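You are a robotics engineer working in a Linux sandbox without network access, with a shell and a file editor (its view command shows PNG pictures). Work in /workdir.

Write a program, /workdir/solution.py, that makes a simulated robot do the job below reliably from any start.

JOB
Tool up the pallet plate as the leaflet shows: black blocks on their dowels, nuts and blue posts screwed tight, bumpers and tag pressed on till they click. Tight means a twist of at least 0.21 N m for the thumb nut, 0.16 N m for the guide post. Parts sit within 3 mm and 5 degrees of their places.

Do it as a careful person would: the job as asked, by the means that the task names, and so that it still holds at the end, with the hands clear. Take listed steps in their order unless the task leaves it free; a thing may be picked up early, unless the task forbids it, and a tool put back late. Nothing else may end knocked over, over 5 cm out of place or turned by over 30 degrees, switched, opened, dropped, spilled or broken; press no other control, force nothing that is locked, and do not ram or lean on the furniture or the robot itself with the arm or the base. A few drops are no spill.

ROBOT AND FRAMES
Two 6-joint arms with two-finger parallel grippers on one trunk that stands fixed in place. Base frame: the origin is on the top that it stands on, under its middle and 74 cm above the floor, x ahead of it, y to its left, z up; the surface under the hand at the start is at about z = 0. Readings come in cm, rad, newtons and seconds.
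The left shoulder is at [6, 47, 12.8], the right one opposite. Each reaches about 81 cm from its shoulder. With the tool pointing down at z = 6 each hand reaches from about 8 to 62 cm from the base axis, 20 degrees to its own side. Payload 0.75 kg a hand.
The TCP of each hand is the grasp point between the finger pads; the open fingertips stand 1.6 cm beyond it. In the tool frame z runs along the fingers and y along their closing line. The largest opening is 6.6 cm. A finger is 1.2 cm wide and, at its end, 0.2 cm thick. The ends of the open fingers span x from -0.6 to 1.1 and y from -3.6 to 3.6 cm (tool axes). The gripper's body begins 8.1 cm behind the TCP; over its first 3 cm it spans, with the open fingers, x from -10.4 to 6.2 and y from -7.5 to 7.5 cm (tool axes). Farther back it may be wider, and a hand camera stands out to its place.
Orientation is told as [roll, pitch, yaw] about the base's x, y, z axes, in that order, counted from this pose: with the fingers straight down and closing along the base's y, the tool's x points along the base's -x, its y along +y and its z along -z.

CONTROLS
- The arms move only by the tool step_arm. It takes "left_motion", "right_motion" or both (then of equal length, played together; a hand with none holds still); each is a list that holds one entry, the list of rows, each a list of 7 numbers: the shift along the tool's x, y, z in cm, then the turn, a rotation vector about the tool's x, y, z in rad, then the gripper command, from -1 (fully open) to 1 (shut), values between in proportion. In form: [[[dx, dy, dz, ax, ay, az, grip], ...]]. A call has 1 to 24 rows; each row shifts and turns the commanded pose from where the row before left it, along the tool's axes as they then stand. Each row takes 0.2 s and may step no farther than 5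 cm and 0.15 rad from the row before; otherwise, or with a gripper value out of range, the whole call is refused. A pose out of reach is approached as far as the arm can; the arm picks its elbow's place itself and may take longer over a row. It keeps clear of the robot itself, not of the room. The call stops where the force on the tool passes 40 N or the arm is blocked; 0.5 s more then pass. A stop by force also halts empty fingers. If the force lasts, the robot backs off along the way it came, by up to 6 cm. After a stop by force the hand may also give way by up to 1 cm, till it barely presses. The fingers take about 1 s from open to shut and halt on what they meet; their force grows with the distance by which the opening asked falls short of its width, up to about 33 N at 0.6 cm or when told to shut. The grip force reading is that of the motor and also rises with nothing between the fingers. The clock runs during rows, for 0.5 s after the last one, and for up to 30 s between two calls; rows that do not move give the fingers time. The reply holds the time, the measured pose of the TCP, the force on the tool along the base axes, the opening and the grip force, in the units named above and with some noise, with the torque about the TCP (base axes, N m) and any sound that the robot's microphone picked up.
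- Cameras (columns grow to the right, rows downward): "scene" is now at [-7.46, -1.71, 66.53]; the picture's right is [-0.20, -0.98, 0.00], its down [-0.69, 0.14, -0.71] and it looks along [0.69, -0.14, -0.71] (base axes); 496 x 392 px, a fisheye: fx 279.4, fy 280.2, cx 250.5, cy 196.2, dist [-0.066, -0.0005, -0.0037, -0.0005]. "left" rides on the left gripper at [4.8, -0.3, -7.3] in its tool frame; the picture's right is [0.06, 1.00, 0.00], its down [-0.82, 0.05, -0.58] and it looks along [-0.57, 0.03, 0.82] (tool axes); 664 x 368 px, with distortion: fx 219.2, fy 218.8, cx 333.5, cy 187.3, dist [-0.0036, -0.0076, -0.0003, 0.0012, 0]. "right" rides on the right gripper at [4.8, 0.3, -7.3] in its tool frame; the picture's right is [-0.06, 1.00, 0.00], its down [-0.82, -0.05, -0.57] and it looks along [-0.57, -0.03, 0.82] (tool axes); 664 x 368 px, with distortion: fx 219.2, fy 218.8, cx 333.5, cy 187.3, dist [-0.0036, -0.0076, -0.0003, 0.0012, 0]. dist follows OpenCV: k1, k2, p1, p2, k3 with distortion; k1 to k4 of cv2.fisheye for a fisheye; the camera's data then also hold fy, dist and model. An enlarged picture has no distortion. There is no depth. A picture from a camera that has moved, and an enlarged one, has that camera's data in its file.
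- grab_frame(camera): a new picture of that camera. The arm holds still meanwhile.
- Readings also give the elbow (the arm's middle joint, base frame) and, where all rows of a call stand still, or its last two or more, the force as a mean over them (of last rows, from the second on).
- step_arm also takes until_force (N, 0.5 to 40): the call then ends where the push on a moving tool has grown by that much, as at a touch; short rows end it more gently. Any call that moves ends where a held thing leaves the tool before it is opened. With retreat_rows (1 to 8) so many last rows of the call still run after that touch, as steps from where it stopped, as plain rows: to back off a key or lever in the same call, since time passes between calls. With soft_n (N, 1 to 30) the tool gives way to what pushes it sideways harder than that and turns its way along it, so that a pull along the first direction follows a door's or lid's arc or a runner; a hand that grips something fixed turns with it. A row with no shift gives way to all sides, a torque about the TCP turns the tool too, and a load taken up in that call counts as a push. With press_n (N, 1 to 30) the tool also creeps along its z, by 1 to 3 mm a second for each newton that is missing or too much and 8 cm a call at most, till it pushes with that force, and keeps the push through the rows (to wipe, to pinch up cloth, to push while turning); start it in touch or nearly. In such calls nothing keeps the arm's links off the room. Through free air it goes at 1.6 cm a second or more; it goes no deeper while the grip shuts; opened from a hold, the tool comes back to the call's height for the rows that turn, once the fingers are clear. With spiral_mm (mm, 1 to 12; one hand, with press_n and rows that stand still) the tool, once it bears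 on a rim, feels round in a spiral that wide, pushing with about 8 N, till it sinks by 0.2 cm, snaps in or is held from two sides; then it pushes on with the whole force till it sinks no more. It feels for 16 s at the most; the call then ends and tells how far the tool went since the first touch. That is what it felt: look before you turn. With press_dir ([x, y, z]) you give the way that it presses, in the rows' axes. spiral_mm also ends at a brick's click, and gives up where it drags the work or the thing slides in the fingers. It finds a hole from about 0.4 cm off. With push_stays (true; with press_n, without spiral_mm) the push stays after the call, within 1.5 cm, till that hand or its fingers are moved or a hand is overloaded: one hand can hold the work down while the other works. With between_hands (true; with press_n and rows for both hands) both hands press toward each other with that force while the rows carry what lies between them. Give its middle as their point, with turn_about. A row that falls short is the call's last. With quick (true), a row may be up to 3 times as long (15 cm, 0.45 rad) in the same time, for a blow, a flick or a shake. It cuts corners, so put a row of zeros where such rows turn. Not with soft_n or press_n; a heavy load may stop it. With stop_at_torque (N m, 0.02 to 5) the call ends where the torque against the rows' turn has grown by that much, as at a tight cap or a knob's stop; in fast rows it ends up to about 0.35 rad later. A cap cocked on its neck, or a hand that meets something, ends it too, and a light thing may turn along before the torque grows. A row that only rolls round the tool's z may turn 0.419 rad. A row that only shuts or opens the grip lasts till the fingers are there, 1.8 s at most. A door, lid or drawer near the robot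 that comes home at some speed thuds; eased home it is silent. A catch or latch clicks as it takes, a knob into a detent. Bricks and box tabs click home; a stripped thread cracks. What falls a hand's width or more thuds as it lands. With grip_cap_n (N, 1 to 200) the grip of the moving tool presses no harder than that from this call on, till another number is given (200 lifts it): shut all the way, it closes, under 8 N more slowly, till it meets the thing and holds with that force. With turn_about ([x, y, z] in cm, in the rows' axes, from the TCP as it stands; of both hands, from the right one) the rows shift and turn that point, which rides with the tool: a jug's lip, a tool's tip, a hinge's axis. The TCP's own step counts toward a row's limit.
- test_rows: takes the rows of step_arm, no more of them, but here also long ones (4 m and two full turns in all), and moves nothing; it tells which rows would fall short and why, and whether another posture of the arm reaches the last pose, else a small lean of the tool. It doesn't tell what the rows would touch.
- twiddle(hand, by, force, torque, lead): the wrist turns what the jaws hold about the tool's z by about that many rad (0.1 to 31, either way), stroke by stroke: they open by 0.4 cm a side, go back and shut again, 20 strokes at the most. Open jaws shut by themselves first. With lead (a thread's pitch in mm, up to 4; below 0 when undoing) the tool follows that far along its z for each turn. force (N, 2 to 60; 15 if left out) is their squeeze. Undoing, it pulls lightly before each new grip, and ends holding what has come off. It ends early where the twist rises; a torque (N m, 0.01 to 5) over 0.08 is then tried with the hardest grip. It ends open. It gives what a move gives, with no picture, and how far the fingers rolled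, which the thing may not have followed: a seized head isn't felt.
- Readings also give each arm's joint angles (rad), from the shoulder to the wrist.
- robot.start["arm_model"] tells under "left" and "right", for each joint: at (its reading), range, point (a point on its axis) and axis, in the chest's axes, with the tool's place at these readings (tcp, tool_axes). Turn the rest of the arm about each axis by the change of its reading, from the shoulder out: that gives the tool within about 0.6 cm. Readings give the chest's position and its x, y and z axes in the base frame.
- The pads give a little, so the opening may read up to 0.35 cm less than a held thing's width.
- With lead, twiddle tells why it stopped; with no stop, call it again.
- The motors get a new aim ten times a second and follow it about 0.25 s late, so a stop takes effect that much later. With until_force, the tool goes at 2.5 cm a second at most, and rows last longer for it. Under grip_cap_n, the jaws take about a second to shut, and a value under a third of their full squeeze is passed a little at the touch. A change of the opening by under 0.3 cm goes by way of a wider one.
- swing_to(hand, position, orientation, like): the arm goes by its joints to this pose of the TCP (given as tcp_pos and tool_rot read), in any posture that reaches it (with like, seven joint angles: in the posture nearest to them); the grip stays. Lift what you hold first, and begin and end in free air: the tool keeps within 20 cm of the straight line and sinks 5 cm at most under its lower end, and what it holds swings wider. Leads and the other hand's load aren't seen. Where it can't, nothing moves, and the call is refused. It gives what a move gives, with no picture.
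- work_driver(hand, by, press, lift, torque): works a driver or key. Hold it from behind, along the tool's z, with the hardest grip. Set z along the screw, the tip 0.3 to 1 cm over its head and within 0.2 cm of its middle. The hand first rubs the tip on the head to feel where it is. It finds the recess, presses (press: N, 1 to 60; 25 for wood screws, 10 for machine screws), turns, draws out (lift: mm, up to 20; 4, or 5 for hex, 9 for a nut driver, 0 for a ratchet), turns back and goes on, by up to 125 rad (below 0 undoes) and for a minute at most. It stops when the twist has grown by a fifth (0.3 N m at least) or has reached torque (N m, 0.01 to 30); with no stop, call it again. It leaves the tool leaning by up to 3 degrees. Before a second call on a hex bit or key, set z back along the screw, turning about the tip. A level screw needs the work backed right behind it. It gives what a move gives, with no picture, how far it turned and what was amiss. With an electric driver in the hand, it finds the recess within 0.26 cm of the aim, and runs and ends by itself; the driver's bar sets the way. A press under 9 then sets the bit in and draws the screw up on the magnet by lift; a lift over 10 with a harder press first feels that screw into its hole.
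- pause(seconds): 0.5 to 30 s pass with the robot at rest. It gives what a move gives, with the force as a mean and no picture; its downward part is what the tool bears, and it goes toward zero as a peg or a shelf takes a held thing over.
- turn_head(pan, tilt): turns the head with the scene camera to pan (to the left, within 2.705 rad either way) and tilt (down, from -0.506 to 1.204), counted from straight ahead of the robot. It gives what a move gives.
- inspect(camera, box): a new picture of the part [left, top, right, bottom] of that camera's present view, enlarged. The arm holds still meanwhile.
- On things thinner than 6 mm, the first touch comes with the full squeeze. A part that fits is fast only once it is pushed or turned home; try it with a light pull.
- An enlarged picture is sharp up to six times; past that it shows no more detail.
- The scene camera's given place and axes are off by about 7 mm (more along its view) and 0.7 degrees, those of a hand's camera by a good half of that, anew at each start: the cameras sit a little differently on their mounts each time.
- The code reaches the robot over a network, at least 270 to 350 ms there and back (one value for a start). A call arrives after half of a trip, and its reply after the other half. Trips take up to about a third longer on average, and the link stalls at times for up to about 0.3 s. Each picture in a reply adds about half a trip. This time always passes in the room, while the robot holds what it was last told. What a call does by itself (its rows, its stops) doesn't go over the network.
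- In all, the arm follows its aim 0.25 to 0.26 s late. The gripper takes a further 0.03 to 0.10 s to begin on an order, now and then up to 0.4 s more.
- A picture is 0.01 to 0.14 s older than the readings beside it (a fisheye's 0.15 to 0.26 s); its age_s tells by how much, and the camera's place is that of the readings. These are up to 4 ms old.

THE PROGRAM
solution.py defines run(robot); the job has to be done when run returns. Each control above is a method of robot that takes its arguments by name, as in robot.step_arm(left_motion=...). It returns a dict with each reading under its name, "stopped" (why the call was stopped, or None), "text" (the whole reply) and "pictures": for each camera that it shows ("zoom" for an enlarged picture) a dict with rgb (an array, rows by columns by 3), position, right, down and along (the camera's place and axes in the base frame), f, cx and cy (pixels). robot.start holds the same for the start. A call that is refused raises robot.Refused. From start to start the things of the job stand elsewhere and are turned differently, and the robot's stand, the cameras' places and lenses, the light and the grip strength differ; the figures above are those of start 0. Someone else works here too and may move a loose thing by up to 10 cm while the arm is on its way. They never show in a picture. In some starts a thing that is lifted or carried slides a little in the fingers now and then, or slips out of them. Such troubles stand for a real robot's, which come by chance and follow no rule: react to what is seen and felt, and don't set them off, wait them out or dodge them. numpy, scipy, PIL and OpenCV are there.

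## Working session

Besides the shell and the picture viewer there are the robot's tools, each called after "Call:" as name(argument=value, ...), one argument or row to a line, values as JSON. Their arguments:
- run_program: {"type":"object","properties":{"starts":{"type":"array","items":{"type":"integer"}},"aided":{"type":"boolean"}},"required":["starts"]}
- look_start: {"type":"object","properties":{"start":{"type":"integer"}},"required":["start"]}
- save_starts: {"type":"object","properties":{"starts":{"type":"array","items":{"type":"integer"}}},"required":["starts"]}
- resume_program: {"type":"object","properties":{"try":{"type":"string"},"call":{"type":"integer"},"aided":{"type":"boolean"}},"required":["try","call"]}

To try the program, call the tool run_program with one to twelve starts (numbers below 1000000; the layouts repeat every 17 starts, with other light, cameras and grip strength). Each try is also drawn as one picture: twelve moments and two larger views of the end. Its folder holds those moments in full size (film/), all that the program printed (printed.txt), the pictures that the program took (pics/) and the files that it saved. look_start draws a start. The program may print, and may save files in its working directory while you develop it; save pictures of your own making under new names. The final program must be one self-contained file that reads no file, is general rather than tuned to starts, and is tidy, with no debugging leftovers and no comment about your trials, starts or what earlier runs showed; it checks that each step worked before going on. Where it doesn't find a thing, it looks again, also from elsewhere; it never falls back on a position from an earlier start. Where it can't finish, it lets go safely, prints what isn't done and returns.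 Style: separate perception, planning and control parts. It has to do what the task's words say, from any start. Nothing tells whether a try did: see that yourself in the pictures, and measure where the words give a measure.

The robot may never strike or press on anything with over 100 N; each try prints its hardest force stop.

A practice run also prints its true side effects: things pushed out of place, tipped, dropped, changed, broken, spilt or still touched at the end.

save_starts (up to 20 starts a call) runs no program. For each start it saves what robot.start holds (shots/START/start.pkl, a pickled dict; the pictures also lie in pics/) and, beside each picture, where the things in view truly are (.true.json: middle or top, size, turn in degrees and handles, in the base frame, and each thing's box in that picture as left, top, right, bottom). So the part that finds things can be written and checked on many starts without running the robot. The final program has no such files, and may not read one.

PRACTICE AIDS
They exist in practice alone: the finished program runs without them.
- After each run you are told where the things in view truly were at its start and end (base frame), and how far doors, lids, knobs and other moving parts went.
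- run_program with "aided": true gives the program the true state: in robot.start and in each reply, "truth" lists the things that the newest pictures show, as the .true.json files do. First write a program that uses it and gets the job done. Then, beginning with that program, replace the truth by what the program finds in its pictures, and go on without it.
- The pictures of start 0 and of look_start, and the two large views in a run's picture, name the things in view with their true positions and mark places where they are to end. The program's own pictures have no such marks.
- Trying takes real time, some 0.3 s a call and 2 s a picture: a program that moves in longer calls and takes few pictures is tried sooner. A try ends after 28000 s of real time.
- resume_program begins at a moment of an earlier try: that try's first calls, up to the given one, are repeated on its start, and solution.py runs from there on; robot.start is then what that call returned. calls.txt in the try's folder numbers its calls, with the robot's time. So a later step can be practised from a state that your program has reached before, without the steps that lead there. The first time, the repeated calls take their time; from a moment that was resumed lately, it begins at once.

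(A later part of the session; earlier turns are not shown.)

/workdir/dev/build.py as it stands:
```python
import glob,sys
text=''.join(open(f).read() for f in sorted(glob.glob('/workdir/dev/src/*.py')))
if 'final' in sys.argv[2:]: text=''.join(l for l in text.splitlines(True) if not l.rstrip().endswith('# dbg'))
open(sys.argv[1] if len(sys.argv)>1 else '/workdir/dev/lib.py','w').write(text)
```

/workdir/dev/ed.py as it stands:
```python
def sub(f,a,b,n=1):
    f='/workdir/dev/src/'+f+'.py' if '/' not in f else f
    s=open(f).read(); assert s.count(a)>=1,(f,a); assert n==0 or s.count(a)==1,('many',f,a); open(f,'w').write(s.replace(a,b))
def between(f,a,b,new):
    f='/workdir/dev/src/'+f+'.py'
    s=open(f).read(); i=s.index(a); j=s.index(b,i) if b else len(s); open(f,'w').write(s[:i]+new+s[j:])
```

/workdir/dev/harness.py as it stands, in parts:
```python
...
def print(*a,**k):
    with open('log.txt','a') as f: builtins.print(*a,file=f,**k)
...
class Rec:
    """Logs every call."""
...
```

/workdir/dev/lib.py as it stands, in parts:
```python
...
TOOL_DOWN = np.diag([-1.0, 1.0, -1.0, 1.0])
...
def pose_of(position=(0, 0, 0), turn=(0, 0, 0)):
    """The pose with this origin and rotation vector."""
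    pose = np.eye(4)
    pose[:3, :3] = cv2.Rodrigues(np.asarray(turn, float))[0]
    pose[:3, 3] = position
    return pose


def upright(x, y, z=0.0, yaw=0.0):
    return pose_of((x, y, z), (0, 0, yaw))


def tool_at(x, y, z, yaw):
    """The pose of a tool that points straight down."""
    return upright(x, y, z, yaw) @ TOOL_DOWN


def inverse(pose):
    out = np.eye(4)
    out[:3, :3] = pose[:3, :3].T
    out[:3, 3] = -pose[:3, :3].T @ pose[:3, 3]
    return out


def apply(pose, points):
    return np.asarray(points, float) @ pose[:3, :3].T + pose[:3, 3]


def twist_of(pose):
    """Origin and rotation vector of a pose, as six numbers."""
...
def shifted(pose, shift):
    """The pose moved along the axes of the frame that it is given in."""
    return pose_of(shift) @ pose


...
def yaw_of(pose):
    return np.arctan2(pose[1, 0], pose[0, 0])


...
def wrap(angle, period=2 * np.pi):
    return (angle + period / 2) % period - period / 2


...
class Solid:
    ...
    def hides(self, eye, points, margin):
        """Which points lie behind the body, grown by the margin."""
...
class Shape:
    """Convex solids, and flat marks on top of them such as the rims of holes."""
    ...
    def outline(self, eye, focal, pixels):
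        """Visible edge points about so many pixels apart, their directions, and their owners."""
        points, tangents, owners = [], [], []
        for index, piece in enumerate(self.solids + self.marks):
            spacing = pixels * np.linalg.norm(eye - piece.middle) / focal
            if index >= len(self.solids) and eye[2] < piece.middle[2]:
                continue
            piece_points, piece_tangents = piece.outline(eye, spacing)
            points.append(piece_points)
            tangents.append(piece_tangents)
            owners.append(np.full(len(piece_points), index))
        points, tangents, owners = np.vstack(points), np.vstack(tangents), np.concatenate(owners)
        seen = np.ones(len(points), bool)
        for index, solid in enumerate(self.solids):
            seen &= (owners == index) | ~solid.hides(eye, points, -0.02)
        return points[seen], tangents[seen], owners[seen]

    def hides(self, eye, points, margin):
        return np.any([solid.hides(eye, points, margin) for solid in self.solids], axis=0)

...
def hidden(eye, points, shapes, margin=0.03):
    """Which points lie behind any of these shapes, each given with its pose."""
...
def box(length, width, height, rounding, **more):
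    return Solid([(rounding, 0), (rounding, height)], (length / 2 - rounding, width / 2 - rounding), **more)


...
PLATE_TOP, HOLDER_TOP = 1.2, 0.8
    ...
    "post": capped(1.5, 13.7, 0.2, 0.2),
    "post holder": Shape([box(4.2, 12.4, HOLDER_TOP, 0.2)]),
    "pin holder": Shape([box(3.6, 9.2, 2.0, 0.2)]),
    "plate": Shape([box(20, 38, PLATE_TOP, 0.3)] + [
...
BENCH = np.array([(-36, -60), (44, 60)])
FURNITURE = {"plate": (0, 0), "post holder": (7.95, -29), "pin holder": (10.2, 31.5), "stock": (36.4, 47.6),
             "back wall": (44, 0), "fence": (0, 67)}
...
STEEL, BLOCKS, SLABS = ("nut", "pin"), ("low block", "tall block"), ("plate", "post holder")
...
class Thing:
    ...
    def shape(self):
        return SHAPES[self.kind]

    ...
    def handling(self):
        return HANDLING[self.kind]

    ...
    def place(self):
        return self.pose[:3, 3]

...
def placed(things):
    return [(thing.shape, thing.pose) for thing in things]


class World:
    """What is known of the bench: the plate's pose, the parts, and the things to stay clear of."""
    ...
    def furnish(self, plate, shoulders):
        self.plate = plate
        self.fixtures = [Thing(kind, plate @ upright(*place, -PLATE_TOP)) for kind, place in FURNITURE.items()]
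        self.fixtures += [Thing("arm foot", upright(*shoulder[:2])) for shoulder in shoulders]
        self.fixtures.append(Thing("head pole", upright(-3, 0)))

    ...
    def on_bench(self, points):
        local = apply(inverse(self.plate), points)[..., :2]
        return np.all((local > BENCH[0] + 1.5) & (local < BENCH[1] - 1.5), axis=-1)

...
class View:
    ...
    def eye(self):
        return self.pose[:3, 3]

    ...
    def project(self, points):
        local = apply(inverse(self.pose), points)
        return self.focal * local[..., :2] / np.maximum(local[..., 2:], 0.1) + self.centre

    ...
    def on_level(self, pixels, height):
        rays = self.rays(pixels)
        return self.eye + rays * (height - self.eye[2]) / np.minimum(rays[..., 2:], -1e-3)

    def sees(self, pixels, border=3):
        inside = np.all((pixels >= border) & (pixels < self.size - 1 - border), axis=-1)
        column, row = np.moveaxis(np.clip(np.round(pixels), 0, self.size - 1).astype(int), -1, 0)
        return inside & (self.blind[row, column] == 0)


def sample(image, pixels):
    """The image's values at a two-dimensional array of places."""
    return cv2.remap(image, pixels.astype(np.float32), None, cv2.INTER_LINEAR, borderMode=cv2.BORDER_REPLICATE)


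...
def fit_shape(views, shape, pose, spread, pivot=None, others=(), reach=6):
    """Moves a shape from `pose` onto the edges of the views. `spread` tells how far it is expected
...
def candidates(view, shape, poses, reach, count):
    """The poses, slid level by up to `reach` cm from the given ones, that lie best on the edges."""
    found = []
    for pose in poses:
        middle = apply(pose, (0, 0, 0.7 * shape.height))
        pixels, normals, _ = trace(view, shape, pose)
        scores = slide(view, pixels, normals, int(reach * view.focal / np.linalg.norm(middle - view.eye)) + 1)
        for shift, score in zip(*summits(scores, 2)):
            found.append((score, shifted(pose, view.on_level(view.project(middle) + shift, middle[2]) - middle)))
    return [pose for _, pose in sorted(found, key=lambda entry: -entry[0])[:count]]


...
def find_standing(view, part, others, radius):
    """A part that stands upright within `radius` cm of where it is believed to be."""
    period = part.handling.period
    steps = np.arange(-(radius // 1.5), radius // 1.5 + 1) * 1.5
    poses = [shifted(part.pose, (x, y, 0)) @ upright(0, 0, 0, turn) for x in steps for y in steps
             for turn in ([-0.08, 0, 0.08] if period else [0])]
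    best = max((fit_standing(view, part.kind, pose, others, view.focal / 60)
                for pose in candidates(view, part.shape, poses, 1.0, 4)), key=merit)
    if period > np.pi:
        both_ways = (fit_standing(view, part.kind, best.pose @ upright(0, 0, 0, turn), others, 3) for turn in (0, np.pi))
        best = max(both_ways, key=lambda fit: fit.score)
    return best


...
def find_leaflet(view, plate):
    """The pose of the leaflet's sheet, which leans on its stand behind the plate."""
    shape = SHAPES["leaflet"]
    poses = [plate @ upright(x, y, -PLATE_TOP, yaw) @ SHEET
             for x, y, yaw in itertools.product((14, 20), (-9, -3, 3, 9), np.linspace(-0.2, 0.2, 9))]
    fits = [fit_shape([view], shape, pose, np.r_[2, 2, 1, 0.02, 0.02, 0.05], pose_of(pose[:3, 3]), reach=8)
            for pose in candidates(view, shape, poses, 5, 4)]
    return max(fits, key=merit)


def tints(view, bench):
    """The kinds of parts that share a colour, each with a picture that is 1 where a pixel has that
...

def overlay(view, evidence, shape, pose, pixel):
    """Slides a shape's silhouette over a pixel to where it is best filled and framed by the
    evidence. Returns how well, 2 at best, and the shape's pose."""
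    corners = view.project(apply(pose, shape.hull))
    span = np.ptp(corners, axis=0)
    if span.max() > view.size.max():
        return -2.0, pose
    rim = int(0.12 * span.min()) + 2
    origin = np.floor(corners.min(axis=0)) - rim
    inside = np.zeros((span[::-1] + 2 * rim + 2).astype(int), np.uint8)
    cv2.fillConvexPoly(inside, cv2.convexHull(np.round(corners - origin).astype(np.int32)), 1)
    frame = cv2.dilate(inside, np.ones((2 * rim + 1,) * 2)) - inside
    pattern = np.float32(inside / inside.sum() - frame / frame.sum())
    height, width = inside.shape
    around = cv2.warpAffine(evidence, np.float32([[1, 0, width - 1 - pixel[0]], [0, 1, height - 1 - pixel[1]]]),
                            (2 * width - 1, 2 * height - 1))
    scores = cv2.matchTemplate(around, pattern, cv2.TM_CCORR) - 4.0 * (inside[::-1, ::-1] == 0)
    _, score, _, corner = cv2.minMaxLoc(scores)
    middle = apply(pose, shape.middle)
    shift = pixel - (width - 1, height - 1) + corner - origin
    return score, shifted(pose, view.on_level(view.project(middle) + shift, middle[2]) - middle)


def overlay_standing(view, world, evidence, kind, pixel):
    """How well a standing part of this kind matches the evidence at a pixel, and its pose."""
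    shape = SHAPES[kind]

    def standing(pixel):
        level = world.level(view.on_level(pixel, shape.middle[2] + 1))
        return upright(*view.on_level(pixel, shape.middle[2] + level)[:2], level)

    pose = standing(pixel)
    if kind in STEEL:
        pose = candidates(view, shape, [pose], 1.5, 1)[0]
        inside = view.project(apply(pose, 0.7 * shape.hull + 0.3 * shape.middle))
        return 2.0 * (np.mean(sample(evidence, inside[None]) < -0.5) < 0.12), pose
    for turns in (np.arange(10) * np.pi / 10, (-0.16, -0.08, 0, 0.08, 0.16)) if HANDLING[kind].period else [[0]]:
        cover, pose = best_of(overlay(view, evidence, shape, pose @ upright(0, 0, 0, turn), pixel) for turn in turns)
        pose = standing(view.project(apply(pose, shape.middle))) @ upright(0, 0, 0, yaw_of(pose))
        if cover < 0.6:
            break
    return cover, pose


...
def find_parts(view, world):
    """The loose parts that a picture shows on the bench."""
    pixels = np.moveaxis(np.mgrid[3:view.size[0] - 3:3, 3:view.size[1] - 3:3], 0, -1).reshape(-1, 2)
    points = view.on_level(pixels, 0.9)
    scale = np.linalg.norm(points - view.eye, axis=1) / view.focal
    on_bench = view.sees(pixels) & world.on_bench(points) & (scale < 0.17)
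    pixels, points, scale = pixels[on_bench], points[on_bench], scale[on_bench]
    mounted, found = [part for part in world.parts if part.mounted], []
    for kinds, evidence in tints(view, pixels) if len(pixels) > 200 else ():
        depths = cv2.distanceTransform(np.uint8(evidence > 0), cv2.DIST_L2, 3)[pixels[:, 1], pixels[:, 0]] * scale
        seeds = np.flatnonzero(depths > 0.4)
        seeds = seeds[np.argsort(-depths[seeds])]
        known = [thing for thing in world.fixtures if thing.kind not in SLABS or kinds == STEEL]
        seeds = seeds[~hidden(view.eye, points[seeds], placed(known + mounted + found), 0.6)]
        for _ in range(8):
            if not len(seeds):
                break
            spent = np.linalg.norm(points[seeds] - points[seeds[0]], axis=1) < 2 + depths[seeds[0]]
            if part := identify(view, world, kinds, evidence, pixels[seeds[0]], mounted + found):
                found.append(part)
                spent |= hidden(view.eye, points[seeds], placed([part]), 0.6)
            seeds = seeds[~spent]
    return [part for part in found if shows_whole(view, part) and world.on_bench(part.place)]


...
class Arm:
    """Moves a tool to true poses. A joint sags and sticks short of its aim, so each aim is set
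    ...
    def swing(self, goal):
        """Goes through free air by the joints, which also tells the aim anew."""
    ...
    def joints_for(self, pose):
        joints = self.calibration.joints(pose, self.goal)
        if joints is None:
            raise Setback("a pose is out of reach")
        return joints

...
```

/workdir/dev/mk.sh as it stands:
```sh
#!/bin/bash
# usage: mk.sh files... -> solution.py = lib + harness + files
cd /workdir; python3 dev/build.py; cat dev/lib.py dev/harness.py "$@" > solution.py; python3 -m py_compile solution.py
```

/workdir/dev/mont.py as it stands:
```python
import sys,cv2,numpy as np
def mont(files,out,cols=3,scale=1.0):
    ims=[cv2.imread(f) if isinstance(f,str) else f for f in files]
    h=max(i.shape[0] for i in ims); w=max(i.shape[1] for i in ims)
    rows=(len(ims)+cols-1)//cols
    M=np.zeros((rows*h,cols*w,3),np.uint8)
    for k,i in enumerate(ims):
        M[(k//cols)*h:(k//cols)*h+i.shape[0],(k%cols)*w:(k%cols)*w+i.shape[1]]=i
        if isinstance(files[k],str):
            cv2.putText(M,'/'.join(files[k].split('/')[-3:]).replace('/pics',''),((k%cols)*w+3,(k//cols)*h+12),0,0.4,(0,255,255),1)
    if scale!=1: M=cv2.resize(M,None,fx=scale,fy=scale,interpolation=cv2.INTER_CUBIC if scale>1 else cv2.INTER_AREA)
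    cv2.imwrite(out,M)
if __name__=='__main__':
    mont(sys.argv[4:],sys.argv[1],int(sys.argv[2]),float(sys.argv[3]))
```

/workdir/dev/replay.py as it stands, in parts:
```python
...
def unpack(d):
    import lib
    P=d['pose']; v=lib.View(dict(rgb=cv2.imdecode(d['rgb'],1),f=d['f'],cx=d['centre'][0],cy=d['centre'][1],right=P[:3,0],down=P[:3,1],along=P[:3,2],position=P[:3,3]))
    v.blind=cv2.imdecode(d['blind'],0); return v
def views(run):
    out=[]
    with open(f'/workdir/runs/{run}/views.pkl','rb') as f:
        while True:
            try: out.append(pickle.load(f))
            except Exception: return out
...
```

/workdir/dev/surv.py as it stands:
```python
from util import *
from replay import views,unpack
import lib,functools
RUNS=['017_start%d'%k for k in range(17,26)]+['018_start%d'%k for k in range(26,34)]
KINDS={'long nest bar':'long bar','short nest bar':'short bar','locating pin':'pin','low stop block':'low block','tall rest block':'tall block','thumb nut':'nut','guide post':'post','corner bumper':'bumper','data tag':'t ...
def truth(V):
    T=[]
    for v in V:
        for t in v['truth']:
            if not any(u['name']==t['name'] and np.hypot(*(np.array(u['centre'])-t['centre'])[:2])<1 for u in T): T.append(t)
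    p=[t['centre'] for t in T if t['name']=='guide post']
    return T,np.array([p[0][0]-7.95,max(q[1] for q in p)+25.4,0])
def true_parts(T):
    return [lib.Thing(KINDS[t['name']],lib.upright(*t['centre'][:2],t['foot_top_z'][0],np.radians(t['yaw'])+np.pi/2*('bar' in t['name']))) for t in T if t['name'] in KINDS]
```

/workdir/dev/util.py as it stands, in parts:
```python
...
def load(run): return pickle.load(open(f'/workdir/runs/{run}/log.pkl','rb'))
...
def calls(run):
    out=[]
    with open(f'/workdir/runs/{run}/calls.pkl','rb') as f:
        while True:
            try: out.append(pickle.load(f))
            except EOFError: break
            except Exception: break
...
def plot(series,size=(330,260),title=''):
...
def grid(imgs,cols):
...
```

```bash
cd /workdir/dev; python3 - <<'E'
from ed import *
between('42_survey','def overlay(','def overlay_standing','''def overlay(view, evidence, shape, pose, pixel):
    """Slides a shape's silhouette over a pixel to where it is best filled and framed by the
    evidence. Returns how well, 2 at best, and the shape's pose."""
    corners = view.project(apply(pose, shape.hull))
    span = np.ptp(corners, axis=0)
    zoom, rim = min(1.0, 40 / span.max()), 3
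    origin = zoom * corners.min(axis=0) - rim
    inside = np.zeros((zoom * span[::-1] + 2 * rim + 2).astype(int), np.uint8)
    cv2.fillConvexPoly(inside, cv2.convexHull(np.round(zoom * corners - origin).astype(np.int32)), 1)
    frame = cv2.dilate(inside, np.ones((2 * rim + 1,) * 2)) - inside
    pattern = np.float32(inside / inside.sum() - frame / frame.sum())
    last = np.array(inside.shape[::-1]) - 1
    around = cv2.warpAffine(evidence, np.c_[zoom * np.eye(2), last - zoom * pixel], (2 * last + 1).tolist())
    _, score, _, corner = cv2.minMaxLoc(cv2.matchTemplate(around, pattern, cv2.TM_CCORR) - 4.0 * (inside[::-1, ::-1] == 0))
    middle = apply(pose, shape.middle)
    shift = pixel + (corner - last - origin) / zoom
    return score, shifted(pose, view.on_level(view.project(middle) + shift, middle[2]) - middle)


''')
sub('10_geometry','''        points, tangents, owners = np.vstack(points), np.vstack(tangents), np.concatenate(owners)
        seen = np.ones(len(points), bool)
        for index, solid in enumerate(self.solids):
            seen &= (owners == index) | ~solid.hides(eye, points, -0.02)
''','''        points, tangents, owners = np.vstack(points), np.vstack(tangents), np.concatenate(owners)
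        seen = np.ones(len(points), bool)
        for index, solid in enumerate(self.solids):
            seen[owners != index] &= ~solid.hides(eye, points[owners != index], -0.02)
''')
E
python3 build.py; (python3 tfind.py 17 18 19 20 21 22 23 24 > t.log; cp ../view/a.jpg ../view/b.jpg) & python3 tfind.py 25 26 27 28 29 30 31 32 33 > t2.log; wait; cat t.log t2.log | sed 's/UNSEEN.*//' 
```

```text
17 leaf 0.68 [13.6  1.1 -1.3] 20s M8:nut M11:tall block M13:post M13:post 
18 leaf 0.69 [18.7  2.  -0.6] 17s M8:nut 
19 leaf 0.70 [18.5  9.5  0.8] 17s M8:pin 
20 leaf 0.68 [18.7 -6.8 -0.5] 18s M12:post 
21 leaf 0.70 [17.5 -9.7 -1.6] 17s M1:pin M11:low block 
22 leaf 0.63 [17.  -5.9 -0.9] 17s F8:short bar 
23 leaf 0.67 [20.7 -1.8 -1.5] 20s M0:nut M6:long bar M13:tall block 
24 leaf 0.69 [17.9  7.  -1.5] 18s M0:short bar M7:long bar M9:nut 
{'ok tile': 158, 'ok round': 141, 'miss round': 11, 'miss tile': 4, 'false round': 1}
25 leaf 0.68 [21.  -8.3 -0.8] 20s M11:nut M12:low block 
26 leaf 0.67 [20.3  0.4 -0.8] 16s  
27 leaf 0.66 [19.3 -0.9 -1.9] 18s M1:pin M13:post 
28 leaf 0.66 [21.3 -6.6 -1.6] 18s M9:nut 
29 leaf 0.69 [18.2  1.1 -0.4] 19s M0:short bar 
30 leaf 0.66 [17.9 -6.  -0.8] 18s M5:low block M8:long bar 
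31 leaf 0.70 [16.5  8.6 -0.9] 18s M8:pin 
32 leaf 0.69 [19.7  3.6 -1.7] 18s M1:pin M3:post M9:nut 
33 leaf 0.69 [20.5 -0.3  0.4] 19s  
{'ok tile': 191, 'ok round': 140, 'miss round': 7, 'miss tile': 5}
```

```bash
cd /workdir/dev; cat > t.py <<'E'
from surv import *
im=[]
for r,k,kind in ((0,8,'nut'),(1,8,'nut'),(4,1,'pin'),(6,0,'nut'),(10,1,'pin'),(15,1,'pin'),(7,9,'nut'),(13,5,'low block'),(2,8,'pin')):
    V=views(RUNS[r]); T,P=truth(V); parts=true_parts(T); off=V[1]['plate'][:3,3]-P-(0,0,1.2)
    w=lib.World(); w.furnish(V[1]['plate'],[(6,47),(6,-47)]); v=unpack(V[2+k])
    px=np.moveaxis(np.mgrid[3:v.size[0]-3:3,3:v.size[1]-3:3],0,-1).reshape(-1,2); px=px[v.sees(px)&w.on_bench(v.on_level(px,0.9))]
    E=lib.tints(v,px)[-1 if kind in lib.STEEL else 4][1]
    for p in parts:
        p.pose=lib.shifted(p.pose,off); c=v.project(lib.apply(p.pose,p.shape.middle))
        if p.kind==kind and v.sees(c,10):
            sc=np.linalg.norm(p.place-v.eye)/v.focal; D=cv2.distanceTransform(np.uint8(E>0),cv2.DIST_L2,3)*sc
            f=lib.find_standing(v,p,[],1.5); c=v.project(lib.apply(f.pose,p.shape.middle))
            print(r,k,kind,'depth',cv2.getRectSubPix(D.astype(np.float32),(21,21),tuple(c)).max().round(2),'score',round(f.score,2),f.count,'hid',lib.hidden(v.eye,v.on_level(c[None],0.9),lib.placed(w.fixtures),0.6))
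            im.append(np.vstack([cv2.resize(cv2.getRectSubPix(i,(60,60),tuple(c)),(120,120)) for i in (np.ascontiguousarray(v.rgb[:,:,::-1]),cv2.cvtColor(np.uint8(E*120+128),8))]))
cv2.imwrite('../view/a.jpg',grid(im,12),[1,90])
E
python3 t.py
```

```text
0 8 nut depth 1.22 score 0.56 64 hid [False]
0 8 nut depth 1.35 score 0.45 64 hid [False]
1 8 nut depth 2.24 score 0.56 46 hid [False]
1 8 nut depth 2.87 score 0.73 39 hid [False]
4 1 pin depth 1.12 score 0.77 62 hid [False]
4 1 pin depth 1.08 score 0.74 63 hid [False]
6 0 nut depth 1.08 score 0.7 57 hid [False]
10 1 pin depth 1.07 score 0.67 61 hid [False]
10 1 pin depth 1.01 score 0.63 69 hid [False]
15 1 pin depth 1.16 score 0.64 62 hid [False]
15 1 pin depth 1.09 score 0.63 69 hid [False]
7 9 nut depth 1.22 score 0.39 64 hid [False]
13 5 low block depth 2.11 score 0.95 110 hid [ True]
2 8 pin depth 1.83 score 0.54 55 hid [ True]
2 8 pin depth 1.77 score 0.81 53 hid [False]
```

```bash
cd /workdir/dev; python3 tfind.py -v 21 27 23| grep -A14 -E '^(1|0) tile' | grep -E 'tile|pin|nut' | cut -c1-100 | head -60
```

```text
0 tile
      ? nut [480 375] 2.0 0.7 46 [43.3 26. ]
      ? pin [480 375] 2.0 0.26 71 [41.3 25.3]
      ? nut [216 282] 2.0 0.64 57 [32.9 54.6]
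      ? pin [216 282] 2.0 0.26 61 [31.1 53.8]
      ? nut [363 348] 2.0 0.13 77 [36.5 34.8]
      ? pin [363 348] 2.0 0.17 66 [37.4 37.7]
      ? nut [393 369] 2.0 0.14 59 [38.7 33.4]
      ? pin [393 369] 2.0 0.17 70 [37.5 33.2]
      ? nut [423 300] 2.0 0.2 58 [46.7 35.7]
1 tile
      ? nut [198 222] 2.0 0.71 76 [43.  25.6]
      ? pin [198 222] 2.0 0.25 70 [41.8 24.3]
      ? nut [ 81 234] 2.0 0.14 58 [38.5 38.5]
      ? pin [ 81 234] 2.0 0.14 71 [37.3 37.2]
      ? nut [120 243] 2.0 0.19 76 [38.7 33. ]
      ? pin [120 243] 2.0 0.17 71 [37.2 31.9]
      ? nut [36 66] 2.0 0.32 53 [62.5 53.7]
      ? pin [36 66] 2.0 0.24 56 [61.3 53.4]
      ? nut [141  27] 2.0 0.14 52 [72.5 43.2]
      ? pin [141  27] 2.0 0.16 45 [71.9 45.9]
      ? nut [ 51 228] 2.0 0.22 58 [38.6 39.5]
0 tile
      ? nut [363 351] 2.0 0.14 77 [36.1 34.6]
      ? pin [363 351] 2.0 0.16 71 [37.1 37.1]
      ? nut [399 375] 2.0 0.16 63 [38.6 32.7]
      ? pin [399 375] 2.0 0.16 69 [37.6 30.2]
      ? nut [237 438] 2.0 0.22 82 [20.6 38.7]
      ? pin [237 438] 2.0 0.63 70 [20.6 37.9]
      ? nut [330 270] 2.0 0.15 57 [43.4 46.3]
      ? pin [330 270] 2.0 0.69 62 [44.1 46.4]
      ? pin [258 270] 2.0 0.23 62 [37.6 51.8]
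      ? nut [336 333] 2.0 0.25 59 [38.4 39.2]
      ? pin [336 333] 2.0 0.23 66 [37.1 39.1]
1 tile
      ? nut [366 219] 2.0 0.28 59 [50.4  9.5]
      ? nut [ 72 234] 2.0 0.27 58 [38.4 39.1]
      ? pin [ 72 234] 2.0 0.16 66 [37.  38.9]
      ? nut [42 66] 2.0 0.3 53 [62.9 53.4]
      ? pin [42 66] 2.0 0.25 56 [61.7 51.8]
      ? nut [423 231] 2.0 0.24 58 [50.9  1.9]
      ? pin [423 231] 2.0 0.23 72 [49.2  3.7]
      ? nut [117 246] 2.0 0.2 76 [38.6 32.6]
      ? pin [117 246] 2.0 0.18 70 [37.2 31.1]
      ? nut [207 117] 2.0 0.72 56 [59.9 29.7]
0 tile
      ? nut [462 414] 2.0 0.16 78 [38.8 23.7]
      ? pin [462 414] 2.0 0.16 69 [37.4 22.7]
      ? nut [411 378] 2.0 0.23 64 [40.  30.2]
      ? pin [411 378] 2.0 0.23 69 [37.4 30.3]
      ? nut [444 261] 2.0 0.17 56 [53.3 37.6]
      ? pin [444 261] 2.0 0.7 62 [54.  37.7]
      ? nut [459 222] 2.0 0.25 53 [62.1 41.5]
      ? pin [459 222] 2.0 0.17 57 [61.5 40.6]
      ? nut [432 207] 2.0 0.32 53 [63.  44.5]
      ? pin [432 207] 2.0 0.2 57 [62.1 44.2]
1 tile
      ? nut [327 249] 2.0 0.53 77 [43.9 10.8]
      ? pin [327 249] 2.0 0.23 69 [42.5 11.4]
      ? nut [174 258] 2.0 0.16 77 [38.8 24.6]
```

```bash
cd /workdir/dev; cat > t.py <<'E'
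from surv import *
import itertools
for name,k,ks,c0,dims in (('pin',0,(11,12),(10.2,31.5),[(3.2,3.6,4.0),(8.4,9,9.6),(1.6,2,2.4,2.8)]),('post',0,(14,15,16),(7.95,-29),[(4,4.4,4.8),(11.4,12,12.6),(0.8,)])):
    for r in RUNS[:3]:
        V=views(r); vs=[unpack(V[j]) for j in ks]+[]; res=[]
        for a,b,h in itertools.product(*dims):
            sh=lib.Shape([lib.box(a,b,h,0.25,creases=[1])]); pose=V[1]['plate']@lib.upright(*c0,-1.2)
            f=lib.fit_shape(vs,sh,pose,np.r_[1,1,.02,.002,.002,.03],reach=10); res.append((round(f.score,2),a,b,h,(lib.inverse(V[1]['plate'])@f.pose)[:2,3].round(1)))
        print(name,sorted(res,key=lambda x:-x[0])[:3])
E
python3 t.py | sed 's/np.float64//g;s/array//g'
```

```text
pin [((0.63), 3.6, 9, 2.4, ([ 9.4, 30.9])), ((0.54), 3.6, 8.4, 2.4, ([ 9.4, 31.2])), ((0.52), 3.6, 9, 2, ([ 9.5, 31. ]))]
pin [((0.55), 3.2, 9, 2, ([10. , 30.8])), ((0.54), 3.6, 9, 2, ([ 9.8, 30.8])), ((0.51), 3.2, 9.6, 2, ([10. , 30.6]))]
pin [((0.61), 3.6, 9, 2.4, ([ 9.5, 31. ])), ((0.59), 3.6, 9.6, 2, ([ 9.5, 31. ])), ((0.57), 3.6, 8.4, 2.4, ([ 9.5, 31.2]))]
post [((0.59), 4.4, 12, 0.8, ([  7.9, -29.1])), ((0.55), 4.4, 11.4, 0.8, ([  7.9, -28.8])), ((0.54), 4.8, 12, 0.8, ([  8.1, -29.1]))]
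post [((0.52), 4.4, 12, 0.8, ([  7.8, -29.1])), ((0.49), 4.4, 11.4, 0.8, ([  7.8, -28.9])), ((0.49), 4.8, 12, 0.8, ([  8. , -29.1]))]
post [((0.52), 4.4, 12, 0.8, ([  7.9, -29.2])), ((0.5), 4.4, 11.4, 0.8, ([  7.9, -29.5])), ((0.49), 4.4, 12.6, 0.8, ([  7.9, -28.9]))]
```

```bash
cd /workdir/dev; python3 - <<'E'
from ed import *
sub('20_shapes','box(4.2, 12.4, HOLDER_TOP, 0.2)','box(4.4, 12, HOLDER_TOP, 0.2)')
sub('20_shapes','box(3.6, 9.2, 2.0, 0.2)','box(3.6, 9, 2.4, 0.2)')
sub('20_shapes','(10.2, 31.5)','(9.45, 31)')
sub('40_find','''that lie best on the edges."""''','''that lie best on the edges,
    each with its score."""''')
sub('40_find','''    return [pose for _, pose in sorted(found, key=lambda entry: -entry[0])[:count]]''','''    return sorted(found, key=lambda entry: -entry[0])[:count]''')
sub('40_find','for pose in candidates(view, part.shape, poses, 1.0, 4))','for _, pose in candidates(view, part.shape, poses, 1.0, 4))')
sub('42_survey','for pose in candidates(view, shape, poses, 5, 4)]','for _, pose in candidates(view, shape, poses, 5, 4)]')
sub('42_survey','''        pose = candidates(view, shape, [pose], 1.5, 1)[0]
''','''        score, pose = candidates(view, shape, [pose], 1.8, 1)[0]
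        print('      s', kind, round(score, 2))  # dbg
''')
sub('42_survey','2.0 * (np.mean(sample(evidence, inside[None]) < -0.5) < 0.12)','2.0 * (score > 0.0 and np.mean(sample(evidence, inside[None]) < -0.5) < 0.12)')
sub('42_survey','for _ in range(8):','for _ in range(20 if kinds == STEEL else 8):')
E
python3 build.py; python3 tfind.py -v 17 21 24 27 | grep -B1 -E '\? (nut|pin)' | awk '/ s /{s=$3} /\?/{for(i=1;i<=NF;i++) if($i=="2.0"){print (($(i+1)>0.45)?"hi":"lo"), s; break}}' | sort | uniq -c | awk '{printf "%s:%s(%s) ",$2,$3,$1}'
```

```text
hi:0.09(1) hi:0.11(3) hi:0.12(1) hi:0.13(1) hi:0.14(2) hi:0.23(1) hi:0.31(2) hi:0.33(1) hi:0.35(1) hi:0.36(1) hi:0.38(4) hi:0.39(1) hi:0.4(3) hi:0.41(2) hi:0.42(2) hi:0.43(3) hi:0.44(3) hi:0.45(2) hi:0.46(3) hi:0.47(4) hi:0.48(2) hi:0.49(4) hi:0.5(1) hi:0.54(1) hi:0.56(2) hi:0.62(2) hi:0.64(1) hi:0.65(2) hi:0.67(1) hi:0.7(1) lo:0.01(1) lo:0.02(8) lo:0.03(12) lo:0.04(11) lo:0.05(33) lo:0.06(45) lo:0.07(46) lo:0.08(47) lo:0.09(54) lo:0.1(77) lo:0.11(93) lo:0.12(66) lo:0.13(65) lo:0.14(59) lo:0.15(63) lo:0.16(80) lo:0.17(70) lo:0.18(68) lo:0.19(61) lo:0.2(44) lo:0.21(35) lo:0.22(26) lo:0.23(9) lo:0.24(14) lo:0.25(6) lo:0.26(7) lo:0.27(4) lo:0.28(2) lo:0.29(4) lo:0.3(4) lo:0.31(3) lo:0.32(1) lo:0.33(1) lo:0.34(2) lo:0.36(1) lo:0.37(1) 
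```

```bash
cd /workdir/dev; sed -i 's/score > 0.0 and/score > 0.26 and/; /print(.      s., kind/d' src/42_survey.py; python3 build.py; cat e10.py; python3 - <<'E'
from util import *
C=[c for c in calls('016_start9') if c[0]=='test_rows']
print(C[3][2]['text'][:900]); print(C[3][2].keys())
from surv import *
for r in RUNS:
    T,P=truth(views(r))
    for p in true_parts(T):
        d=p.place[:2]-(6,47*np.sign(p.place[1])); rr=np.hypot(*d)
        if p.handling.period and rr<19: print(r[-2:],p.kind,p.place[:2],'r %.1f'%rr,'long axis vs radial %.0f'%np.degrees(lib.wrap(lib.yaw_of(p.pose)-np.arctan2(d[1],d[0]),np.pi)))
E
```

```text
def run(robot):
    robot=Rec(robot,False); a=Arm(robot,'right'); a.swing(a.joints_for(tool_at(32,-47,14,0))); out=[]; first=True
    for bearing in (0.7,):
      for z in (2,8.6):
        for lean in (0,0.15,0.3,0.5):
          for roll in np.arange(-165,180,30) if lean else np.arange(-165,180,15):
            def P(r,zz): return pose_of((6,-47,0),(0,0,bearing))@pose_of((r,0,zz),(0,lean,0))@upright(0,0,0,np.radians(roll))@TOOL_DOWN
            poses=[a.aim,P(28,z)]+[P(r,z) for r in np.arange(22,6.9,-0.75)]
            rows=[[*map(float,twist_of(inverse(p)@q)),-1] for p,q in zip(poses,poses[1:])]
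            r=robot.test_rows(right_motion=[rows])
            out.append((bearing,z,lean,roll,r['text']))
            if first: print({k:v for k,v in r.items() if k!='pictures'}); first=False
    pickle.dump(out,open('out.pkl','wb'))
right hand would fall short: row 8, 9, 10, 11, 12, 13, 14, 15, 16, 17, 18, 19, 20, 21, 22 (row 8: the arm would meet the robot's body; short by 0.7 cm and 0.0 rad; no clear posture reaches the last pose from here)
dict_keys(['stopped', 'text', 'right hand would fall short', 'truth', 'pictures'])
17 low block [ 19.8 -51.9] r 14.6 long axis vs radial 41
18 tall block [ 20.  -40.9] r 15.3 long axis vs radial 0
19 low block [ 13.7 -33.7] r 15.4 long axis vs radial -79
21 short bar [23.4 51.2] r 17.9 long axis vs radial -45
22 short bar [16.5 34.7] r 16.2 long axis vs radial 3
23 long bar [22.8 50.3] r 17.1 long axis vs radial -69
23 short bar [11.9 29.7] r 18.3 long axis vs radial 5
24 tall block [  4.5 -31.3] r 15.8 long axis vs radial -68
26 short bar [ 8.1 30.1] r 17.0 long axis vs radial -80
26 low block [  8.7 -33.9] r 13.4 long axis vs radial -62
28 long bar [ 6.2 30.3] r 16.7 long axis vs radial 48
32 long bar [24.5 46.7] r 18.5 long axis vs radial 70
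33 low block [ 20.6 -46.2] r 14.6 long axis vs radial -66
33 short bar [14.5 30.4] r 18.6 long axis vs radial 22
```

```bash
cd /workdir/dev; cat > e12.py <<'E'
def run(robot):
    seed=int(abs(robot.start['left_tcp_pos'][0]*1000+robot.start['right_joint angles'][1]*1e5))%9999
    robot=Rec(robot,False); a=Arm(robot,'right'); a.swing(a.joints_for(tool_at(32,-47,14,0))); out=[]; g=np.random.default_rng(seed)
    for k in range(150):
        bearing=g.uniform(-0.4,1.7); z=g.choice([1.8,1.8,2.2,3,5,8.6,12,16]); lean=g.choice([0,0,0.3,0.5,0.7,0.9]); roll=np.radians(g.uniform(-100,100) if g.random()<0.8 else g.uniform(-165,165))
        if abs(roll)>np.pi/2: lean=-lean
        def P(r,zz): return pose_of((6,-47,0),(0,0,bearing))@pose_of((r,0,zz))@upright(0,0,0,roll)@pose_of(turn=(0,lean,0))@TOOL_DOWN
        rs=np.arange(19.5,8.9,-0.5)
        poses=[a.aim,P(28,z)]+[P(r,z) for r in rs]
        rows=[[*map(float,twist_of(inverse(p)@q)),-1] for p,q in zip(poses,poses[1:])]
        r=robot.test_rows(right_motion=[rows])
        out.append((bearing,z,lean,roll,r['text'],poses))
    pickle.dump(out,open('out.pkl','wb'))
E
./mk.sh dev/e12.py
```

```text
(no output)
```

Call:
run_program(
  starts=[0,1,2],
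  aided=true,
)

```text
start 0: the program ran to its end; ended at 53 s after 151 calls; force stops 0; side effects: none; picture: runs/019_start0/film.png
truly, at the start (base frame, cm): long nest bar middle [11.1, -3.2, 1.1], turned -165.0 degrees; locating pin middle [11.9, 34.6, 2.2], turned 131.0 degrees; low stop block middle [19.8, -51.9, 1.8], turned 21.0 degrees; short nest bar middle [24.2, 27.8, 1.1], turned -94.0 degrees; locating pin middle [50.7, 19.7, 2.2], turned -44.0 degrees; low stop block middle [29.0, -49.3, 1.8], turned -167.0 degrees; tall rest block middle [14.8, -19.4, 4.8], turned 83.0 degrees; thumb nut middle [13.6, 21.6, 0.8], turned 3.0 degrees; thumb nut middle [32.7, 37.8, 0.8], turned 32.0 degrees; guide post middle [37.5, -30.4, 7.7], turned -90.0 degrees; guide post middle [37.5, -37.6, 7.7], turned -90.0 degrees; corner bumper middle [26.0, -36.5, 1.0], turned 146.0 degrees; corner bumper middle [20.8, -28.0, 1.0], turned -56.0 degrees; corner bumper middle [29.4, -27.1, 1.0], turned -55.0 degrees; data tag middle [41.1, 36.3, 0.6], turned 96.0 degrees; leaflet middle [52.8, -5.3, 13.3], turned -97.0 degrees
truly, at the end (base frame, cm): long nest bar middle [11.1, -3.2, 1.1], turned -165.0 degrees; locating pin middle [11.9, 34.6, 2.2], turned 131.0 degrees; low stop block middle [19.8, -51.9, 1.8], turned 21.0 degrees; short nest bar middle [24.2, 27.8, 1.1], turned -94.0 degrees; locating pin middle [50.7, 19.7, 2.2], turned -44.0 degrees; low stop block middle [29.0, -49.3, 1.8], turned -167.0 degrees; tall rest block middle [14.8, -19.4, 4.8], turned 83.0 degrees; thumb nut middle [13.6, 21.6, 0.8], turned 3.0 degrees; thumb nut middle [32.7, 37.8, 0.8], turned 32.0 degrees; guide post middle [37.5, -30.4, 7.7],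 turned -90.0 degrees; guide post middle [37.5, -37.6, 7.7], turned -90.0 degrees; corner bumper middle [26.0, -36.5, 1.0], turned 146.0 degrees; corner bumper middle [20.8, -28.0, 1.0], turned -56.0 degrees; corner bumper middle [29.4, -27.1, 1.0], turned -55.0 degrees; corner bumper middle [52.7, -32.0, 1.0], turned 134.0 degrees; data tag middle [41.1, 36.3, 0.6], turned 96.0 degrees

start 1: the program ran to its end; ended at 45 s after 151 calls; force stops 0; side effects: none; picture: runs/019_start1/film.png
truly, at the start (base frame, cm): long nest bar middle [19.2, 24.6, 1.1], turned -65.0 degrees; locating pin middle [36.1, 23.2, 2.2], turned -65.0 degrees; low stop block middle [11.9, -18.5, 1.8], turned -125.0 degrees; short nest bar middle [29.4, 37.5, 1.1], turned 148.0 degrees; low stop block middle [29.3, -33.2, 1.8], turned 109.0 degrees; tall rest block middle [20.0, -40.9, 4.8], turned -156.0 degrees; thumb nut middle [11.6, 7.5, 0.8], turned 0.0 degrees; thumb nut middle [51.6, 39.1, 0.8], turned 62.0 degrees; guide post middle [37.5, -25.4, 7.7], turned -90.0 degrees; guide post middle [37.5, -32.6, 7.7], turned -90.0 degrees; corner bumper middle [17.3, -27.5, 1.0], turned -74.0 degrees; corner bumper middle [43.9, -21.0, 1.0], turned 145.0 degrees; corner bumper middle [7.4, -25.5, 1.0], turned -155.0 degrees; corner bumper middle [46.0, -36.6, 1.0], turned 24.0 degrees; data tag middle [19.2, 38.0, 0.6], turned -39.0 degrees; leaflet middle [58.6, 1.4, 13.3], turned -93.0 degrees
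truly, at the end (base frame, cm): long nest bar middle [19.2, 24.6, 1.1], turned -65.0 degrees; locating pin middle [36.1, 23.2, 2.2], turned -65.0 degrees; low stop block middle [11.9, -18.5, 1.8], turned -125.0 degrees; short nest bar middle [29.4, 37.5, 1.1], turned 148.0 degrees; low stop block middle [29.3, -33.2, 1.8], turned 109.0 degrees; tall rest block middle [20.0, -40.9, 4.8], turned -156.0 degrees; thumb nut middle [11.6, 7.5, 0.8], turned 0.0 degrees; thumb nut middle [51.6, 39.1, 0.8], turned 62.0 degrees; guide post middle [37.5, -25.4, 7.7], turned -90.0 degrees; guide post middle [37.5, -32.6, 7.7], turned -90.0 degrees; corner bumper middle [17.3, -27.5, 1.0], turned -74.0 degrees; corner bumper middle [43.9, -21.0, 1.0], turned 145.0 degrees; corner bumper middle [7.4, -25.5, 1.0], turned -155.0 degrees; corner bumper middle [46.0, -36.6, 1.0], turned 24.0 degrees; data tag middle [19.2, 38.0, 0.6], turned -39.0 degrees; leaflet middle [58.6, 1.4, 13.3], turned -93.0 degrees

start 2: the program ran to its end; ended at 54 s after 151 calls; force stops 0; side effects: none; picture: runs/019_start2/film.png
truly, at the start (base frame, cm): long nest bar middle [21.4, 35.7, 1.1], turned -124.0 degrees; locating pin middle [36.8, 40.8, 2.2], turned 89.0 degrees; low stop block middle [39.0, -44.0, 1.8], turned -88.0 degrees; short nest bar middle [48.0, 41.5, 1.1], turned 81.0 degrees; locating pin middle [2.2, 17.7, 2.2], turned 54.0 degrees; low stop block middle [13.7, -33.7, 1.8], turned 161.0 degrees; tall rest block middle [12.8, -23.6, 4.8], turned -17.0 degrees; thumb nut middle [36.4, 49.2, 0.8], turned 60.0 degrees; thumb nut middle [40.0, 17.9, 0.8], turned -180.0 degrees; guide post middle [32.5, -20.4, 7.7], turned -90.0 degrees;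 guide post middle [32.5, -27.6, 7.7], turned -90.0 degrees; corner bumper middle [22.4, -22.3, 1.0], turned 114.0 degrees; corner bumper middle [39.7, -28.3, 1.0], turned 175.0 degrees; corner bumper middle [28.5, -46.4, 1.0], turned -63.0 degrees; corner bumper middle [39.1, -2.1, 1.0], turned -74.0 degrees; data tag middle [23.5, 46.3, 0.6], turned 19.0 degrees
truly, at the end (base frame, cm): long nest bar middle [21.4, 35.7, 1.1], turned -124.0 degrees; locating pin middle [36.8, 40.8, 2.2], turned 89.0 degrees; low stop block middle [39.0, -44.0, 1.8], turned -88.0 degrees; short nest bar middle [48.0, 41.5, 1.1], turned 81.0 degrees; locating pin middle [2.2, 17.7, 2.2], turned 54.0 degrees; low stop block middle [13.7, -33.7, 1.8], turned 161.0 degrees; tall rest block middle [12.8, -23.6, 4.8], turned -17.0 degrees; thumb nut middle [36.4, 49.2, 0.8], turned 60.0 degrees; thumb nut middle [40.0, 17.9, 0.8], turned -180.0 degrees; guide post middle [32.5, -20.4, 7.7], turned -90.0 degrees; guide post middle [32.5, -27.6, 7.7], turned -90.0 degrees; corner bumper middle [22.4, -22.3, 1.0], turned 114.0 degrees; corner bumper middle [39.7, -28.3, 1.0], turned 175.0 degrees; corner bumper middle [28.5, -46.4, 1.0], turned -63.0 degrees; corner bumper middle [39.1, -2.1, 1.0], turned -74.0 degrees; data tag middle [23.5, 46.3, 0.6], turned 19.0 degrees
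```

```bash
cd /workdir/dev; cat > selfc.py <<'E'
from util import *
import lib,re,collections
from scipy.optimize import least_squares
D=[];why=collections.Counter()
for s in range(3):
    for b,z,lean,roll,text,poses in pickle.load(open(f'/workdir/runs/019_start{s}/out.pkl','rb')):
        m=re.search(r'\(row (\d+): ([^;]*);',text)
        if not m: why['none']+=1; D.append((b,z,lean,roll,None,poses[-1],'none')); continue
        k=int(m[1]); why[m[2],k<3]+=1
        if k>=3: D.append((b,z,lean,roll,19.5-0.5*(k-2),poses[k],m[2]))
if __name__=='__main__':
    print(why)
    for zs in ((1.8,2.2,3),(5,),(8.6,),(12,),(16,)):
        for lean in (0,.3,.5,.7,.9):
            L=sorted((abs(np.degrees(d[3])),d[4],d[6]) for d in D if d[1] in zs and abs(d[2])==lean)
            print(zs,lean,' '.join('%d:%s%s'%(a,r,'' if 'body' in w or w=='none' else '*') for a,r,w in L[::1+len(L)//22]))
E
python3 selfc.py
```

```text
Counter({("the arm would meet the robot's body", False): 364, 'none': 71, ('joint 6 at its end (1 is at the shoulder)', True): 13, ("the arm would meet the robot's body", True): 2})
(1.8, 2.2, 3) 0 1:13.5 15:14.0 20:14.0 27:15.5 32:15.5 36:15.5 38:15.5 45:16.5 48:17.0 50:17.5 55:17.0 59:16.5 65:17.0 72:17.5 76:17.0 78:16.0 84:17.0 87:16.5 94:17.0 97:17.0
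(1.8, 2.2, 3) 0.3 3:12.0 14:12.5 20:13.0 24:13.5 27:13.5 29:14.0 36:15.0 39:15.0 46:16.0 47:16.0 61:15.0 66:16.5 72:17.0 76:17.5 84:17.0 87:18.0 91:17.5 97:17.5 147:14.0
(1.8, 2.2, 3) 0.5 2:11.5 10:12.0 12:11.0 18:12.5 28:12.5 30:13.5 33:13.5 42:14.5 43:13.5 45:15.0 50:15.5 54:14.5 63:15.5 66:15.5 68:16.0 69:15.5 85:17.5 87:17.5 91:17.5 99:17.0 152:12.5
(1.8, 2.2, 3) 0.7 0:12.0 4:12.0 10:11.5 17:12.0 18:12.5 36:14.0 44:14.0 47:14.0 58:15.0 61:15.0 68:15.0 75:16.5 78:17.0 81:15.5 97:17.0 154:11.5
(1.8, 2.2, 3) 0.9 2:11.5 12:12.5 19:12.0 40:12.5 46:13.5 50:13.0 56:15.0 57:14.0 58:14.0 62:14.0 70:15.5 76:16.0 80:16.0 82:16.0 86:16.0 90:17.0 96:16.0
(5,) 0 4:12.0 14:12.5 30:13.5 43:14.5 45:16.0 70:17.0 71:16.0 73:15.5 76:16.0 80:16.5 89:16.5 99:16.0 130:16.0 156:14.0
(5,) 0.3 5:12.5 6:12.5 15:13.0 17:13.5 19:12.5 20:12.5 56:15.5 81:16.5 88:17.0 90:16.5 131:14.5
(5,) 0.5 18:13.0 23:13.5 40:14.0 77:15.5 84:16.5 87:16.5 93:16.5 96:16.0 99:16.0
(5,) 0.7 9:13.0 23:14.0 24:13.5 29:14.0 52:15.0 55:15.0 88:16.5 88:16.5 92:16.0
(5,) 0.9 3:12.5 13:13.5 23:13.5 26:14.5 27:14.0 38:14.5 40:15.0 48:14.0 71:15.0 74:15.5 89:16.0 100:16.0
(8.6,) 0 1:11.5 14:12.5 30:13.5 40:13.5 43:13.5 49:14.0 54:14.0 58:14.5 62:15.0 69:15.5 72:14.5 73:14.5 74:14.5 80:15.5 88:14.5 98:14.5 138:12.5
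(8.6,) 0.3 1:12.0 10:13.0 10:12.5 20:13.5 21:13.0 37:14.0 45:14.5 46:13.5 60:14.5 70:15.5 78:14.0
(8.6,) 0.5 7:12.5 11:12.5 16:13.5 19:13.5 33:14.0 50:14.5 75:14.5 83:14.5 97:14.5
(8.6,) 0.7 31:14.0 46:14.5 79:14.5 79:15.0 82:15.5 83:15.0 93:15.0 142:14.5
(8.6,) 0.9 24:14.0 28:12.5 49:14.0 54:14.0 65:14.5 79:14.5 92:15.5 122:14.5 134:14.0
(12,) 0 6:None 8:None 10:None 15:None 16:None 20:None 44:9.0 45:9.0 49:9.0 54:9.0 54:9.0 58:9.5 66:9.5 69:9.5 75:9.5 76:9.5 76:9.5 82:9.5 93:9.5 94:9.5 139:None
(12,) 0.3 6:None 21:None 31:None 44:9.0 56:9.5 57:9.5 58:10.0 70:10.0 99:10.0
(12,) 0.5 31:None 32:None 57:10.0 64:9.5 77:10.0 89:9.5 110:9.5
(12,) 0.7 4:None 31:None 45:9.0 52:9.0 128:9.0
(12,) 0.9 44:None 51:9.0 89:10.0 90:11.0 98:9.5 99:10.5
(16,) 0 2:None 9:None 11:None 30:None 30:None 39:None 40:None 55:None 60:None 74:None 76:None 89:None 90:None 145:None
(16,) 0.3 22:None 42:None 48:None 49:None 67:None 77:None 79:None 96:None 97:None 120:None
(16,) 0.5 5:None 31:None 40:None 47:None 53:None 56:None 60:None 69:None 71:None 79:None 99:None 151:None
(16,) 0.7 4:None 6:None 15:None 16:None 41:None 44:None 50:None 67:None 84:None 86:None 90:None 96:None
(16,) 0.9 4:None 4:None 7:None 41:None 56:None 60:None 71:None 99:None
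```

```bash
cd /workdir/dev; cat > t.py <<'E'
from selfc import *
import itertools
B=[d for d in D if d[4] is not None and 'body' in d[6]]
P=np.array([lib.shifted(d[5],(-6+0.25*np.cos(d[0]),47+0.25*np.sin(d[0]),0)) for d in B])
def pts(g):
    rx,ry,rz,fx,fy,fz=g
    out=[(sx*rx,sy*ry,z) for sx in(-1,0,1) for sy in np.linspace(-1,1,9) for z in (-rz,-rz-2,-rz-4)]
    out+=[(sx*fx*t+0.3,sy*(3.6+(fy-3.6)*t),1.6-(fz+1.6)*t) for sx in(-1,1) for sy in(-1,1) for t in (0,.33,.66,1)]
    return np.array(out)
def dist(x,mode):
    W=np.einsum('nij,pj->npi',P[:,:3,:3],pts(x[:6]))+P[:,None,:3,3]
    r=np.linalg.norm(W[...,:2],axis=2); z=W[...,2]
    if mode=='cyl':
        def c(R,H): return np.hypot(np.maximum(r-R,0),np.maximum(z-H,0))+np.minimum(np.maximum(r-R,z-H),0)
        return np.minimum(c(x[6],x[7]),c(x[8],x[9])).min(1)-x[10]
    if mode=='cone': return np.maximum(r-x[6]-x[7]*np.clip(z,x[8],30),z-x[9]).min(1)
    if mode=='box':
        def c(a,b,H): q=np.stack([np.abs(W[...,0])-a,np.abs(W[...,1])-b,z-H],-1); return np.linalg.norm(np.maximum(q,0),axis=-1)+np.minimum(q.max(-1),0)
        return np.minimum(c(x[6],x[7],x[8]),c(x[9],x[10],x[11])).min(1)-x[12]
for mode,x0 in (('cyl',[3.3,7.5,8.1,2,6,5,8,8,6,17,2.5]),('cone',[3.3,7.5,8.1,2,6,5,12,-.25,5,20]),('box',[3.3,7.5,8.1,2,6,5,7,7,7,5,5,17,2.5])):
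    x0=np.array(x0,float)
    f=least_squares(lambda x:np.r_[dist(x,mode),(x-x0)*0.15],x0,loss='soft_l1',f_scale=.3); e=dist(f.x,mode)
    print(mode,f.x.round(2),np.percentile(e,[0,2,16,50,84,98,100]).round(2))
    if mode=='cyl':
        b=np.array([d[0] for d in B]); cv2.imwrite('../view/a.png',grid([plot([(b,e,0)],title='bearing'),plot([(np.array([d[3] for d in B]),e,0)],title='roll'),plot([(np.array([d[1]+d[2] for d in B]),e,0)],title='z+lean')],3))
E
python3 t.py
```

```text
cyl [ 3.3   7.5   8.1   2.24  6.12  4.64 11.65  7.91  5.86 15.05 -0.33] [-1.87 -1.29 -0.49  0.02  0.37  0.82  1.23]
cone [ 2.26  6.14  4.83  3.13  6.93  7.03 23.51 -1.62  7.55 20.01] [-1.86 -1.46 -0.53 -0.    0.47  0.99  1.61]
box [10.25 16.73  9.62  2.37  6.29  3.37  3.09  2.34  3.88 13.02 -7.22 25.49  7.43] [-1.54 -0.67 -0.2  -0.03  0.32  1.06  2.17]
```

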